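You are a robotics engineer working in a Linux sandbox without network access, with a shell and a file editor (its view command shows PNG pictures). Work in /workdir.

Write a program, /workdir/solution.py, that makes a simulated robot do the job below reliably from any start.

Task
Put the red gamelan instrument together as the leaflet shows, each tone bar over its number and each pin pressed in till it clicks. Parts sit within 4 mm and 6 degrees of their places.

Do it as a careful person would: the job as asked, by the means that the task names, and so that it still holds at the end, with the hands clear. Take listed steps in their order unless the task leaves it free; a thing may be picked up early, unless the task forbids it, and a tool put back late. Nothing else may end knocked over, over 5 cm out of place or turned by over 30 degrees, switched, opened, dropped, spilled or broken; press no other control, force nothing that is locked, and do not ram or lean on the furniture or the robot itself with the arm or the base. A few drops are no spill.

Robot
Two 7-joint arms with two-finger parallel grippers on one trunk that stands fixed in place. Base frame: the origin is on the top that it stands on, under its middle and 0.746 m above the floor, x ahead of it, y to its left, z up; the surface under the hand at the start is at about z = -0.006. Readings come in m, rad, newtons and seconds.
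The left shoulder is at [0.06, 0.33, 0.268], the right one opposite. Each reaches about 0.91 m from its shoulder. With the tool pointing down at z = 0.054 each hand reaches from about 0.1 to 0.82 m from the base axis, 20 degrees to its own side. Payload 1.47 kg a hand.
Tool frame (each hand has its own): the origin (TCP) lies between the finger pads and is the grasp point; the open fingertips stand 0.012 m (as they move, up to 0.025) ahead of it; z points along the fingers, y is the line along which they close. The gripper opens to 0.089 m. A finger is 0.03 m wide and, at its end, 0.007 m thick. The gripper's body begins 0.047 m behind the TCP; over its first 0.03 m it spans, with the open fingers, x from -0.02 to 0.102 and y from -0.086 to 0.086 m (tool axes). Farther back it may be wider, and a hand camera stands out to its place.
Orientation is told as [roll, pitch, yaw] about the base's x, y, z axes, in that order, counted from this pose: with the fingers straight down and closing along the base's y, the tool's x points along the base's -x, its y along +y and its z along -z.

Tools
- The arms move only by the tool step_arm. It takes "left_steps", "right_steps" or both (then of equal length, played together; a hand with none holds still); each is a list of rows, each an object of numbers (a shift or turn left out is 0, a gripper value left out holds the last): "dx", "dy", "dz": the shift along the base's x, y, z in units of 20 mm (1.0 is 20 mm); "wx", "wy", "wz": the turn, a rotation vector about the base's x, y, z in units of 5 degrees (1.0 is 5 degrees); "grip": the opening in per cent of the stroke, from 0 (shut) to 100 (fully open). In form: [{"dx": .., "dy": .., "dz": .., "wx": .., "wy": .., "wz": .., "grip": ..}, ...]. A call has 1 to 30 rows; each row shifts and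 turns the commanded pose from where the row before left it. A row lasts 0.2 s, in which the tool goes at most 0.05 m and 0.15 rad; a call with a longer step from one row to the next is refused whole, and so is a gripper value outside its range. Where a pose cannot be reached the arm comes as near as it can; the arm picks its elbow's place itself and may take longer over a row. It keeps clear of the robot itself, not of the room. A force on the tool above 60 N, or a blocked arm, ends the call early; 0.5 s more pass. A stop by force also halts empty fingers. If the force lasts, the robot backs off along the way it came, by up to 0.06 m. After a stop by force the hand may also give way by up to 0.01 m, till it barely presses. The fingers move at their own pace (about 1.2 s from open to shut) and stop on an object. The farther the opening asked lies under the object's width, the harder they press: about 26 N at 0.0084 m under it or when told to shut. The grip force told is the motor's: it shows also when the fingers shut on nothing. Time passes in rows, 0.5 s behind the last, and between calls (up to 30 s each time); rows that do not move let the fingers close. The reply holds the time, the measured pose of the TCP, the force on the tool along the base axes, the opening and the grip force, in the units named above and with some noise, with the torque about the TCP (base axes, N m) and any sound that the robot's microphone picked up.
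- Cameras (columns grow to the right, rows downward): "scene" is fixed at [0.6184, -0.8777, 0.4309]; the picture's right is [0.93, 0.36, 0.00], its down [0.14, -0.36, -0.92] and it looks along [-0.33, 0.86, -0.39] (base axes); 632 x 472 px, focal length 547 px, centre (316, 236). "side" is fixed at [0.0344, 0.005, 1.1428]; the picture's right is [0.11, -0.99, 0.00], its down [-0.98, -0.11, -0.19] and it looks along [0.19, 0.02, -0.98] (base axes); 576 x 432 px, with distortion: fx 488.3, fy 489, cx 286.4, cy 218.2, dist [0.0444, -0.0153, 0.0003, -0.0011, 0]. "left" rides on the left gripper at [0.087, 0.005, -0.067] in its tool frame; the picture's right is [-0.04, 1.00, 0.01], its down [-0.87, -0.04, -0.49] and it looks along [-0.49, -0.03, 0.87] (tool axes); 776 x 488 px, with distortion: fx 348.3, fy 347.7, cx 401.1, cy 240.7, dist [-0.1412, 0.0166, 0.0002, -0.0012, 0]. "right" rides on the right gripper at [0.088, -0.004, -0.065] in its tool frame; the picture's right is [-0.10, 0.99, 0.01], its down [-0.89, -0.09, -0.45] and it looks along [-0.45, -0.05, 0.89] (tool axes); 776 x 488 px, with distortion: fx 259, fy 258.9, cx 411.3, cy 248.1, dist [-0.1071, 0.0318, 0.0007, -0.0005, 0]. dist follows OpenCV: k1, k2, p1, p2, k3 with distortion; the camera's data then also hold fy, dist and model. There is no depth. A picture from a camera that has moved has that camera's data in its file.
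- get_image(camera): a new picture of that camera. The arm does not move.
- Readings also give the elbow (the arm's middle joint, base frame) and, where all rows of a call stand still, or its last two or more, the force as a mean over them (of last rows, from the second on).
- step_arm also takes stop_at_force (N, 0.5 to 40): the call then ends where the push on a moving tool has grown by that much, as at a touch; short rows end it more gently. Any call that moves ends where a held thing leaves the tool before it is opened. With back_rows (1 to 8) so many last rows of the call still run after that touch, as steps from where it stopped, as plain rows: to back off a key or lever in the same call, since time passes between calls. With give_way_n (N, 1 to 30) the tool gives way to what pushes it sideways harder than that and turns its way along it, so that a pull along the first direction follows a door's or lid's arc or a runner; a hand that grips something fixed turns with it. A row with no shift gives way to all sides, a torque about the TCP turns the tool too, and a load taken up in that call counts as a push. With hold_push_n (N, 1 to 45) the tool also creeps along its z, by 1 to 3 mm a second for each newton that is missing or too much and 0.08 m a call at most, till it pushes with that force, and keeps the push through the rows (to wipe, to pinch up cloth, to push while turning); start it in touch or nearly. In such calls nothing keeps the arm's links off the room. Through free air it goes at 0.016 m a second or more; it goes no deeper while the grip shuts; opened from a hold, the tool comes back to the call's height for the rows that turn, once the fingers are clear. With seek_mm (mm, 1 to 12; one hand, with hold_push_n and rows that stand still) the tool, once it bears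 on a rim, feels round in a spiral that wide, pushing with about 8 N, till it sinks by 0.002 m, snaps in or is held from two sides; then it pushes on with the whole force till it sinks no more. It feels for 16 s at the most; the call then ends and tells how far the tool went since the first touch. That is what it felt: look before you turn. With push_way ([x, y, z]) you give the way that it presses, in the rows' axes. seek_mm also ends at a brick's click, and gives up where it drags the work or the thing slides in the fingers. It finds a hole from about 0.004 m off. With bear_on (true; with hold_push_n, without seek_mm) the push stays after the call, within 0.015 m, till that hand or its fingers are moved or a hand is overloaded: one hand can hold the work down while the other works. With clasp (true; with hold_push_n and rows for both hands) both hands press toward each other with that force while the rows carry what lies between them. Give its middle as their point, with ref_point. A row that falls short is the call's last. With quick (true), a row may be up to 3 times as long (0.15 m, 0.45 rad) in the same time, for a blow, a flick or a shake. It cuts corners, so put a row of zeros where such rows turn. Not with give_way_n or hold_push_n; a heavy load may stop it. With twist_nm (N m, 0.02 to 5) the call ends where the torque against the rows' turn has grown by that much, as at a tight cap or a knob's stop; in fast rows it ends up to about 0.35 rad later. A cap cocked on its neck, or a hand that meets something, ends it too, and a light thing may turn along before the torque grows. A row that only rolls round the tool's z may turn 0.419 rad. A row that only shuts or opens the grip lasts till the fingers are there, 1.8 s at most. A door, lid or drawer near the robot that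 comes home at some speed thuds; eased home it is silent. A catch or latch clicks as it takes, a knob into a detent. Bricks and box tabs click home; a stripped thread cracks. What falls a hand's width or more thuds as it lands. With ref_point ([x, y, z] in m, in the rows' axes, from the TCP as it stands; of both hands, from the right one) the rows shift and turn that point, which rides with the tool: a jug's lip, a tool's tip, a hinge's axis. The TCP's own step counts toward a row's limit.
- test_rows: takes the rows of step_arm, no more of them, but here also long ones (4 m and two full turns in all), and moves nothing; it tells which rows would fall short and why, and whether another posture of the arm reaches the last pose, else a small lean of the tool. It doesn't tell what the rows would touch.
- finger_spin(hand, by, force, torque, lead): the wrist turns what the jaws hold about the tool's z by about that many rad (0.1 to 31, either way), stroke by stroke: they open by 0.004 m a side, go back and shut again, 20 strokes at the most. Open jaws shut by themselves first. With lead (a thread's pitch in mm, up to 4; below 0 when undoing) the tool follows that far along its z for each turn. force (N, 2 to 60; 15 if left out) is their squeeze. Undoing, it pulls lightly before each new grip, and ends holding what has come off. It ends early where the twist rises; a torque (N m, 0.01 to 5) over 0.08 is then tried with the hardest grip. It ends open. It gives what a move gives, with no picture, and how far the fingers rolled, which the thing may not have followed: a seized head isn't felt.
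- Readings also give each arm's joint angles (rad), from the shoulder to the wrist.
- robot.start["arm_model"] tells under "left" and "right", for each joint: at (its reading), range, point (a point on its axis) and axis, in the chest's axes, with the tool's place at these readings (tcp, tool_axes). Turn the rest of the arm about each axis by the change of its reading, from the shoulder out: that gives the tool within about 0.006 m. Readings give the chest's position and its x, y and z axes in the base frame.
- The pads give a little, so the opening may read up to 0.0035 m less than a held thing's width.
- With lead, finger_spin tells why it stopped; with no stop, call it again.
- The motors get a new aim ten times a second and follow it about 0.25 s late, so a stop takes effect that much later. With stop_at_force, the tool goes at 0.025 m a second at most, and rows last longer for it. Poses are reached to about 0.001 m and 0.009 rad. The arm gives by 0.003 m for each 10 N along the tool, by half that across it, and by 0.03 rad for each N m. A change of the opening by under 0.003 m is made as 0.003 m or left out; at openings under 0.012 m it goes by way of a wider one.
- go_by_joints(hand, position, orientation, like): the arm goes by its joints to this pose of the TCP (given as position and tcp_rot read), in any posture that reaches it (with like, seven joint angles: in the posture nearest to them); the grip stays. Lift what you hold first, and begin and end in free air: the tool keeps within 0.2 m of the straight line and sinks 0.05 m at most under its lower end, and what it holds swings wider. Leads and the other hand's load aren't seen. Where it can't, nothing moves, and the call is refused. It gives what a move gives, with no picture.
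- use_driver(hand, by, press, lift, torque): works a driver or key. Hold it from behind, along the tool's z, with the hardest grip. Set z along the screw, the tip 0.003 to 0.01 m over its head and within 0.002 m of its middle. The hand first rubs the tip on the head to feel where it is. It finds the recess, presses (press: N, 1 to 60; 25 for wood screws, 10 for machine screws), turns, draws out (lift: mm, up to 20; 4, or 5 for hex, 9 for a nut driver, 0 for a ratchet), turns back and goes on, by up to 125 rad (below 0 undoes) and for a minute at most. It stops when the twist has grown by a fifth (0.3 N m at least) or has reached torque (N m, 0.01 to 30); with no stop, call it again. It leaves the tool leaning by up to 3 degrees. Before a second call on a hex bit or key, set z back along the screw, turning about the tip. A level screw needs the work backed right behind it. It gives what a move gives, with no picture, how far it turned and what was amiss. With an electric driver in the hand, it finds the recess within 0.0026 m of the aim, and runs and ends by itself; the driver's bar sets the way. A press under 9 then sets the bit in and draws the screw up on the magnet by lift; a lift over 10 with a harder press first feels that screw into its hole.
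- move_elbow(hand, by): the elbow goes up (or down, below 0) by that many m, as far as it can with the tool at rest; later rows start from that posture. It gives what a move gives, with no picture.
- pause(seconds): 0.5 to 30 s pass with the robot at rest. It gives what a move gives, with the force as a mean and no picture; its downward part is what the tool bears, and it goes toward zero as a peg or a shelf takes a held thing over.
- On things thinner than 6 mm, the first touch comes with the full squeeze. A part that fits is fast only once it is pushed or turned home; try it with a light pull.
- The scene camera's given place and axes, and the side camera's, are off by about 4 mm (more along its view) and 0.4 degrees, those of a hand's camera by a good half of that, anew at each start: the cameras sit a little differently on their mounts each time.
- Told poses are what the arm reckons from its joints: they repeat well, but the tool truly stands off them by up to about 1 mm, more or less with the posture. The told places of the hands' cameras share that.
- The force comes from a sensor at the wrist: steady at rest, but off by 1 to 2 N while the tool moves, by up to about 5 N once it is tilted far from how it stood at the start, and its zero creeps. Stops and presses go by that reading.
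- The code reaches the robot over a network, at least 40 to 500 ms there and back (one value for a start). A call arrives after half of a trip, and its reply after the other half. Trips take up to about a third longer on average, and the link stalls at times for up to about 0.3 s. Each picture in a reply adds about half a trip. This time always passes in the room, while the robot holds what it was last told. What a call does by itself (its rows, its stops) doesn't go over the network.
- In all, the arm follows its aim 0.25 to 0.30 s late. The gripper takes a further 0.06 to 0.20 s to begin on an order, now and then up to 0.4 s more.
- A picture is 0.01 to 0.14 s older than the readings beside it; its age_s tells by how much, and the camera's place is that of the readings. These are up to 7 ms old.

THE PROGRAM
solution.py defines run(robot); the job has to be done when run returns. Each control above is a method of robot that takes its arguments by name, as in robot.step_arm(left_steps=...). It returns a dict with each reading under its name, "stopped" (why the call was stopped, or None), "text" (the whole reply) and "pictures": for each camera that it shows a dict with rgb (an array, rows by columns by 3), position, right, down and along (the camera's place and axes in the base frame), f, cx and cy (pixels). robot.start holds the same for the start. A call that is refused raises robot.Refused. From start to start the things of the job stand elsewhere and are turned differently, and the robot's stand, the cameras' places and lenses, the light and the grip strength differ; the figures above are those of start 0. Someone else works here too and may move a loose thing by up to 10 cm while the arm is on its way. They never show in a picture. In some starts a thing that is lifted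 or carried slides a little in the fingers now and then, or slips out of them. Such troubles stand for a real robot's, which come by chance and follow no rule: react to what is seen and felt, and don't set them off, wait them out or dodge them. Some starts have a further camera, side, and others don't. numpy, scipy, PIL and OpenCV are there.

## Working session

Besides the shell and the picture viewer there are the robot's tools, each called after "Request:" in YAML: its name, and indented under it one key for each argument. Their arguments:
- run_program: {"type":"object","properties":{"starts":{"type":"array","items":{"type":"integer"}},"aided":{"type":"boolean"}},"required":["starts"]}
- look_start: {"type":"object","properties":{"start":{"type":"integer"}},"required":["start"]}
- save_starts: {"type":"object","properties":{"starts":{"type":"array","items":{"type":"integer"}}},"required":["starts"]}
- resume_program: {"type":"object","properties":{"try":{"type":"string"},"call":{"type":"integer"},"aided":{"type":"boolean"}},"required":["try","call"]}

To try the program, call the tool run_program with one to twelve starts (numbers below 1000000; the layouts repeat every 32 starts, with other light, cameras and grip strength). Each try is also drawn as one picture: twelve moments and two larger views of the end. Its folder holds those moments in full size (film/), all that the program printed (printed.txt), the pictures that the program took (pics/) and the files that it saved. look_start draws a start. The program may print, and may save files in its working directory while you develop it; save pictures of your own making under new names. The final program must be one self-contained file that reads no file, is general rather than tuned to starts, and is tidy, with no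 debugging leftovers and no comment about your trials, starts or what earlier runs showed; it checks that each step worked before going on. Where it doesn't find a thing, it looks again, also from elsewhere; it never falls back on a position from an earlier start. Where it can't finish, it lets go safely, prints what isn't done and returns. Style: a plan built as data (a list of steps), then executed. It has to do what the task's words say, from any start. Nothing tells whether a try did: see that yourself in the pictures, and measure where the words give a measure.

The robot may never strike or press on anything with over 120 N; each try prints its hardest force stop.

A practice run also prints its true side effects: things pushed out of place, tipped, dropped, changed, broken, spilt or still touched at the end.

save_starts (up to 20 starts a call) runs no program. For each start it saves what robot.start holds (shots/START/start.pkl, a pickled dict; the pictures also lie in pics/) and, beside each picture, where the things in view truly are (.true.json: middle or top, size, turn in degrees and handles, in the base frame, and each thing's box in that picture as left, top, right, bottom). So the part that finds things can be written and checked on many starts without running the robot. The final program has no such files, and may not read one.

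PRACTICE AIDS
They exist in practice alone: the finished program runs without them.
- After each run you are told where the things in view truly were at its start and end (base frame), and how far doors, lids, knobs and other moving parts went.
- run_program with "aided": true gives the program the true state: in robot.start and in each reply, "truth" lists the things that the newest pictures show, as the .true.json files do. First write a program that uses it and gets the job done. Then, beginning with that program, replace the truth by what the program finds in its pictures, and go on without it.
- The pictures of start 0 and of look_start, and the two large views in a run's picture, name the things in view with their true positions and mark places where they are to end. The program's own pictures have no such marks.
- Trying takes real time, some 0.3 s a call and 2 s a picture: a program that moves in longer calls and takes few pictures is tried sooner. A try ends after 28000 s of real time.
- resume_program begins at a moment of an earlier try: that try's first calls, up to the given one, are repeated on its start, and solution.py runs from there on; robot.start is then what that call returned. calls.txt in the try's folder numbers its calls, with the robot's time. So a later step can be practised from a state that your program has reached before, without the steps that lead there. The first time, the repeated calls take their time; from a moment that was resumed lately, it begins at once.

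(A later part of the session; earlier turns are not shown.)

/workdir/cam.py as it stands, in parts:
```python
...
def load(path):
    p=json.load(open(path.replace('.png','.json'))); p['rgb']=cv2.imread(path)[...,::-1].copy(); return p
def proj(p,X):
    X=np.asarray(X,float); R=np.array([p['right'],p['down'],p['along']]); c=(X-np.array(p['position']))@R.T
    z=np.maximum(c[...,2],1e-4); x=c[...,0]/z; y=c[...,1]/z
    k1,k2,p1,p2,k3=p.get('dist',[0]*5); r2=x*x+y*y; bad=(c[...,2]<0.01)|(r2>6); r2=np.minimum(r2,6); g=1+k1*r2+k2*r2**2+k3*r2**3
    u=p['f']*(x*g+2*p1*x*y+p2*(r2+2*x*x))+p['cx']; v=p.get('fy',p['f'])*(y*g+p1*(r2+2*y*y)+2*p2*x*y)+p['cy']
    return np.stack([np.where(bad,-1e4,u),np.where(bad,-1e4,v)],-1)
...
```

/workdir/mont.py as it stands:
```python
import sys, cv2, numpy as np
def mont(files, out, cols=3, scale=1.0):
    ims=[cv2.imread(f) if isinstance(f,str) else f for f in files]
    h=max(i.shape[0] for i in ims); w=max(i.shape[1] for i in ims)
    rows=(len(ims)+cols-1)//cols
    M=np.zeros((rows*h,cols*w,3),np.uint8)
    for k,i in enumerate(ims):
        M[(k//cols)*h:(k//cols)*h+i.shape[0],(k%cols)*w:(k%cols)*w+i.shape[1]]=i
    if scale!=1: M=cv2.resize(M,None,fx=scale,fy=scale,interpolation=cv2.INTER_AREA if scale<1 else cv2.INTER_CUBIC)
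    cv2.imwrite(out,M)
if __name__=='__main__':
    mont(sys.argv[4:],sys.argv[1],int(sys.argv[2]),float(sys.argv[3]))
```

View /workdir/v/a.png

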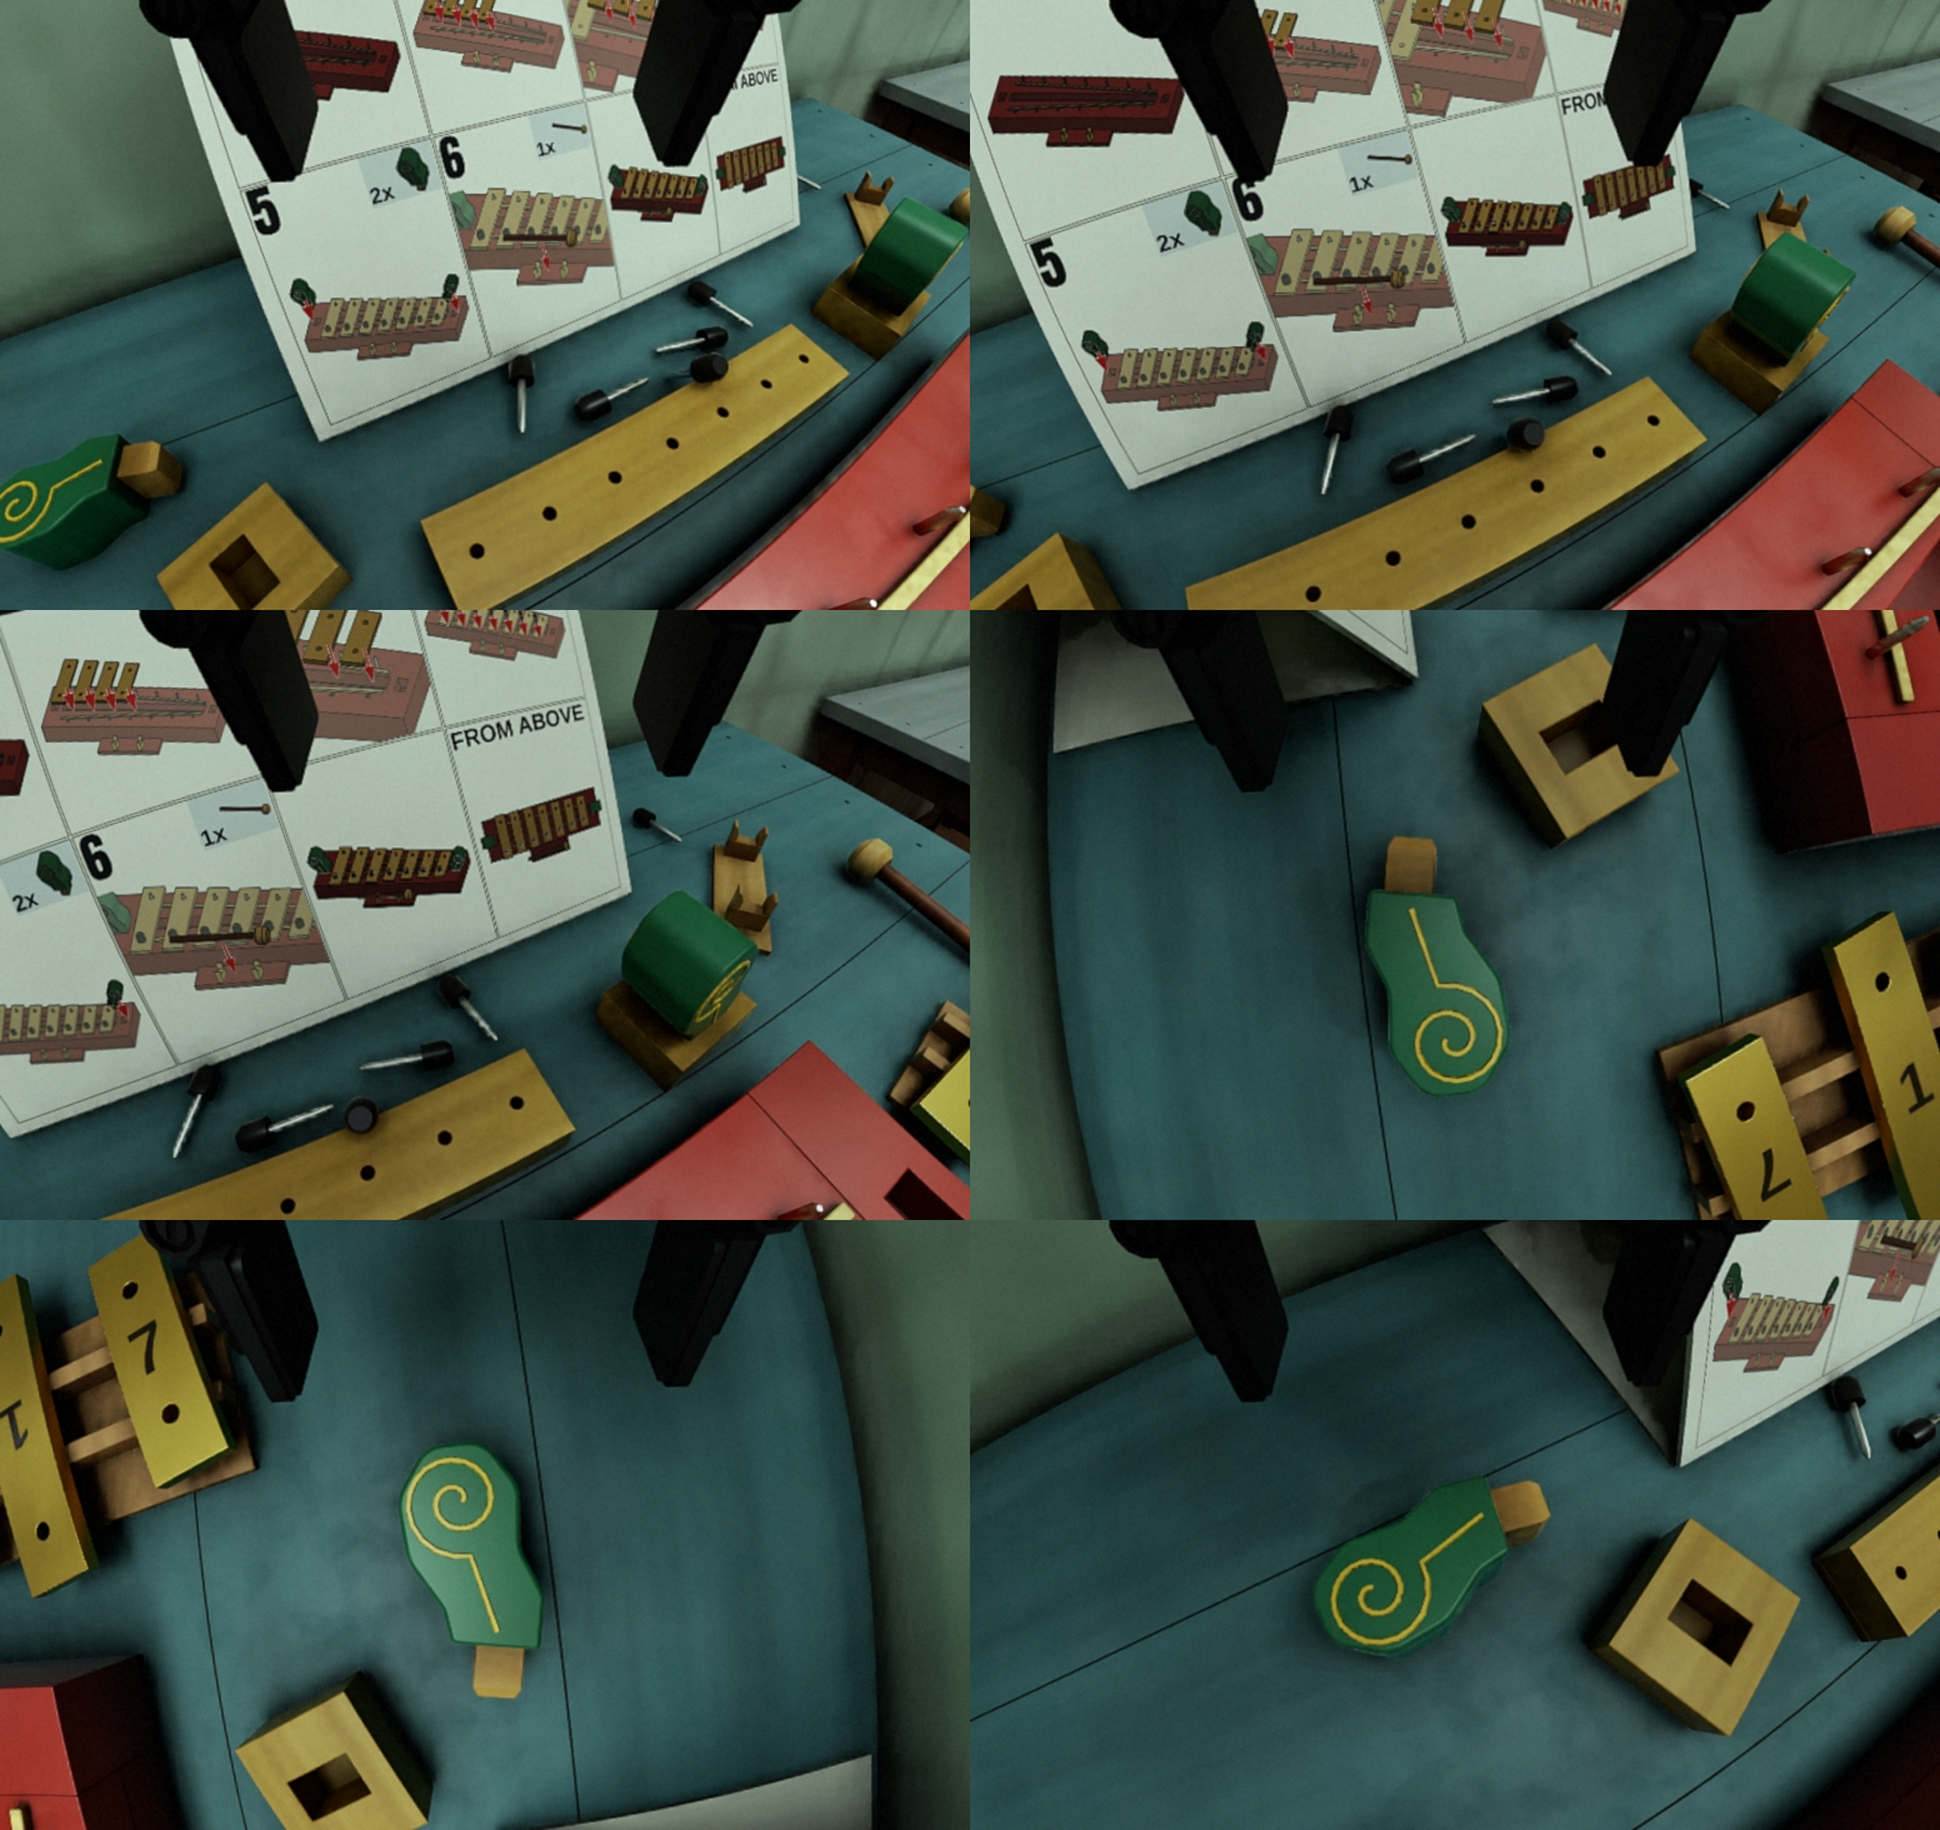

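View /workdir/v/b.png

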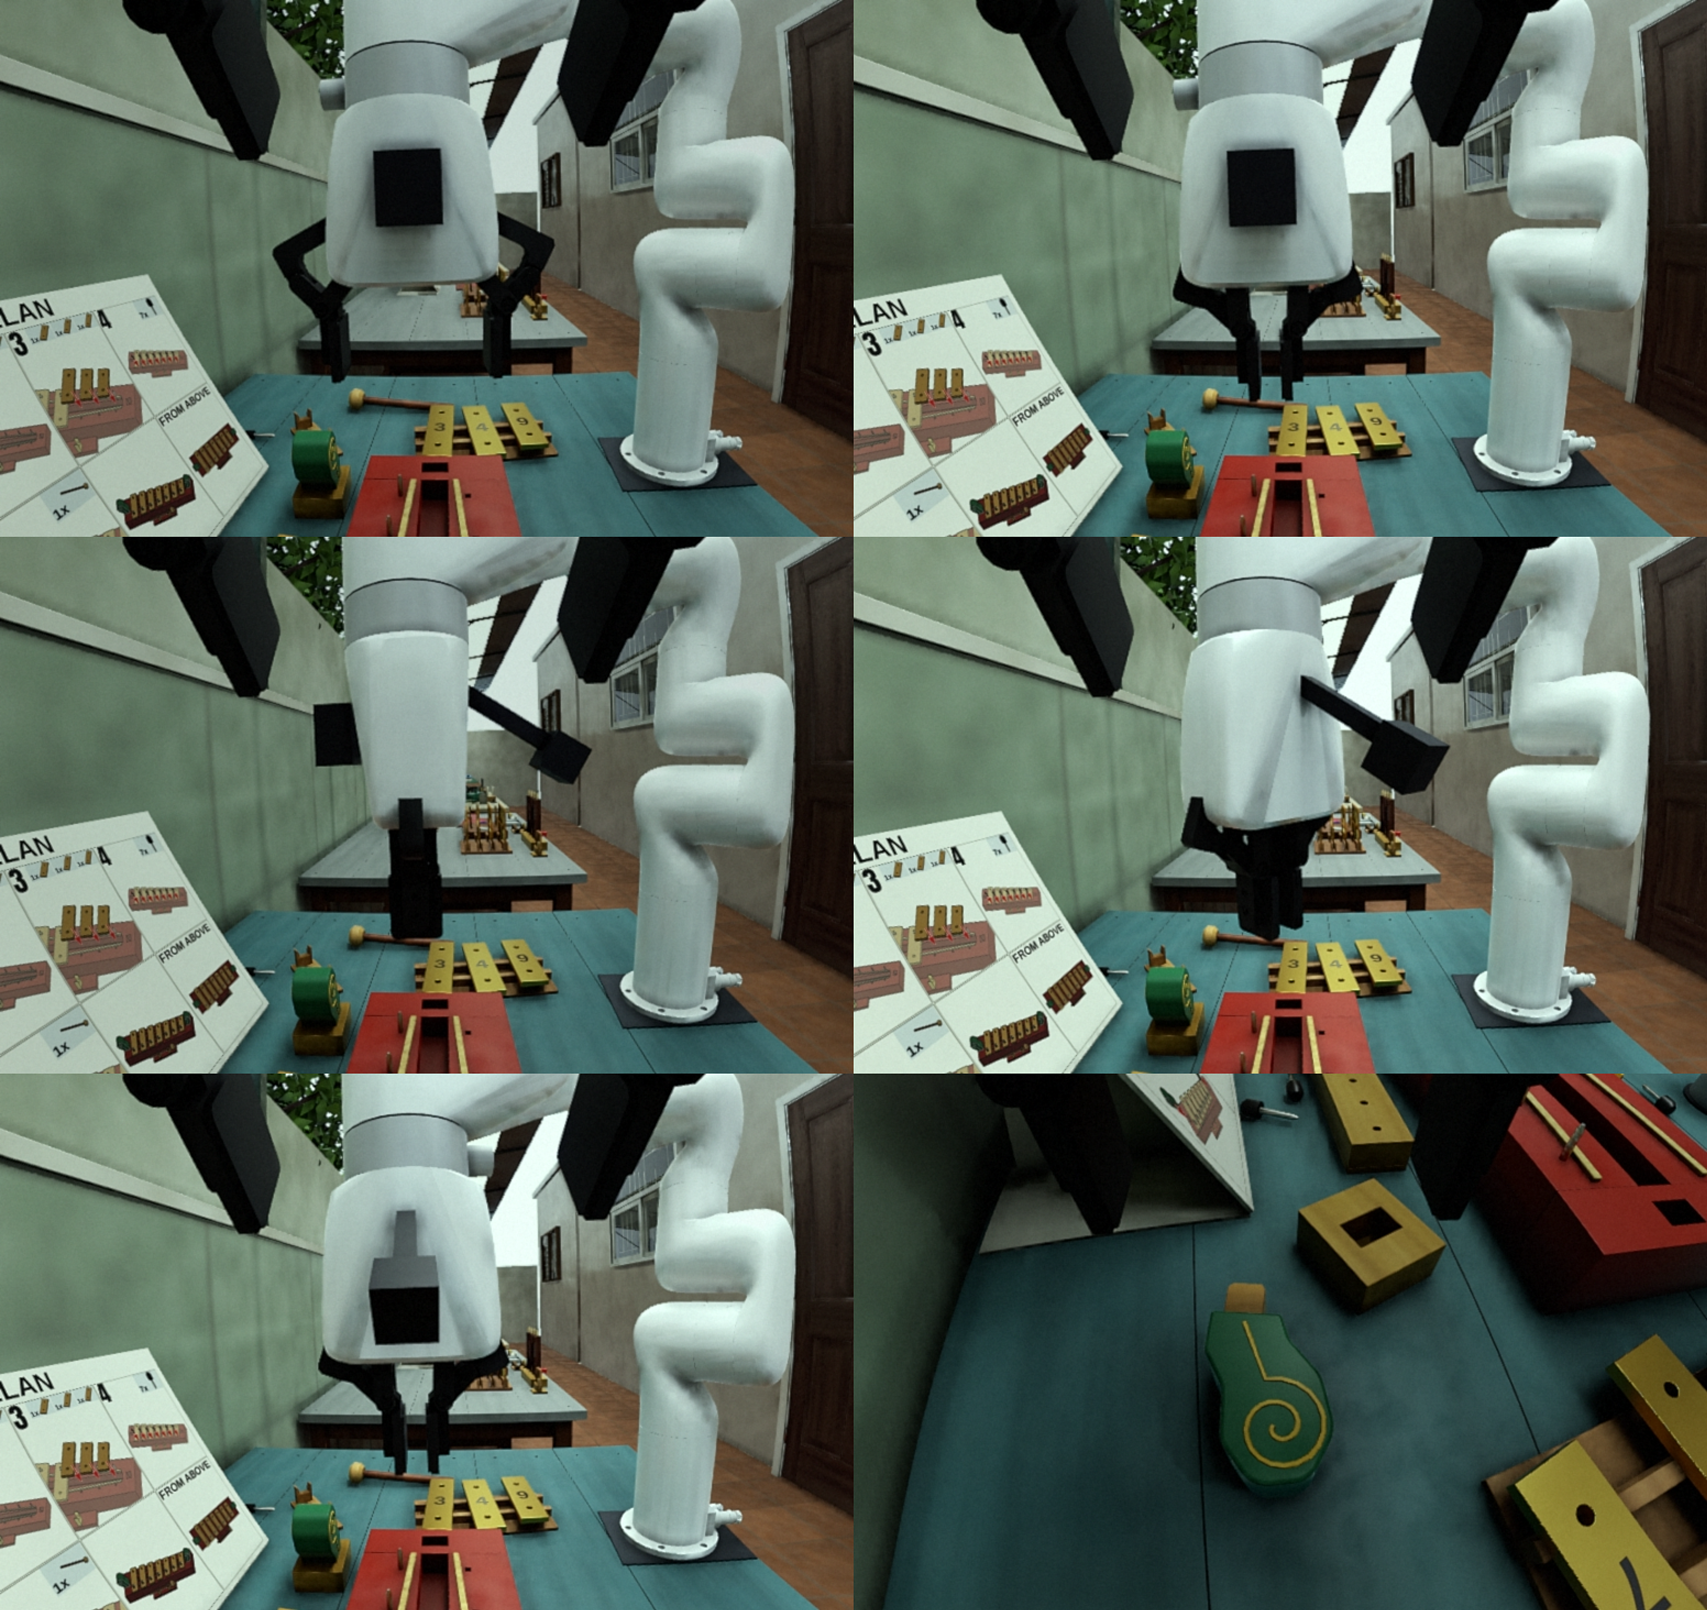

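```bash
cd /workdir; cat >> cam.py <<'E'
def plane(p,o,ex,ey,xr,yr,res,step=None):
    """view of plane o+x ex+y ey; x right, y up; units mm"""
    xs=np.arange(xr[0],xr[1],res); ys=np.arange(yr[1],yr[0],-res)
    X=np.array(o)+1e-3*(xs[None,:,None]*np.array(ex)+ys[:,None,None]*np.array(ey))
    uv=proj(p,X).astype(np.float32)
    im=cv2.remap(np.ascontiguousarray(p['rgb'][...,::-1]),uv[...,0],uv[...,1],cv2.INTER_CUBIC)
    if step:
        for x in np.arange(np.ceil(xr[0]/step)*step,xr[1],step):
            c=int(round((x-xr[0])/res)); im[::5,min(c,im.shape[1]-1)]=255; cv2.putText(im,f'{x:.0f}',(c,10),0,0.35,(0,255,255),1)
        for y in np.arange(np.ceil(yr[0]/step)*step,yr[1],step):
            r=int(round((yr[1]-y)/res)); im[min(r,im.shape[0]-1),::5]=255; cv2.putText(im,f'{y:.0f}',(0,r),0,0.35,(0,255,255),1)
    return im
E
python3 - <<'E'
import pickle,cv2,numpy as np
from mont import mont; from cam import *
L=pickle.load(open('runs/005_start10/log.pkl','rb'))
G=[p for p in L if p['tag']=='grip']; ims=[]
for p in G: p['rgb']=(255*(p['rgb']/255)**0.55).astype(np.uint8)
for p in (G[0],G[1],G[2]):
    o,R=p['poses']['right']; ims.append(plane(p,o,R[:,1],-R[:,2],(-110,110),(-30,190),0.25,10))
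p=G[4]; o,R=p['poses']['right']; ims.append(plane(p,o,R[:,0],-R[:,2],(-100,120),(-30,190),0.25,10))
mont(ims,'v/a.png',2,1)
T=[p for p in L if p['tag']=='trough']
a=np.radians(-83); ex=np.array([np.cos(a),np.sin(a),0]); ey=np.array([-ex[1],ex[0],0])
ims=[plane(p,[0.313,0.007,0.053],ex,ey,(-280,280),(-130,120),0.3,20) for p in (T[0],T[1])]
mont(ims,'v/b.png',1,1)
E
```

```text
(no output)
```

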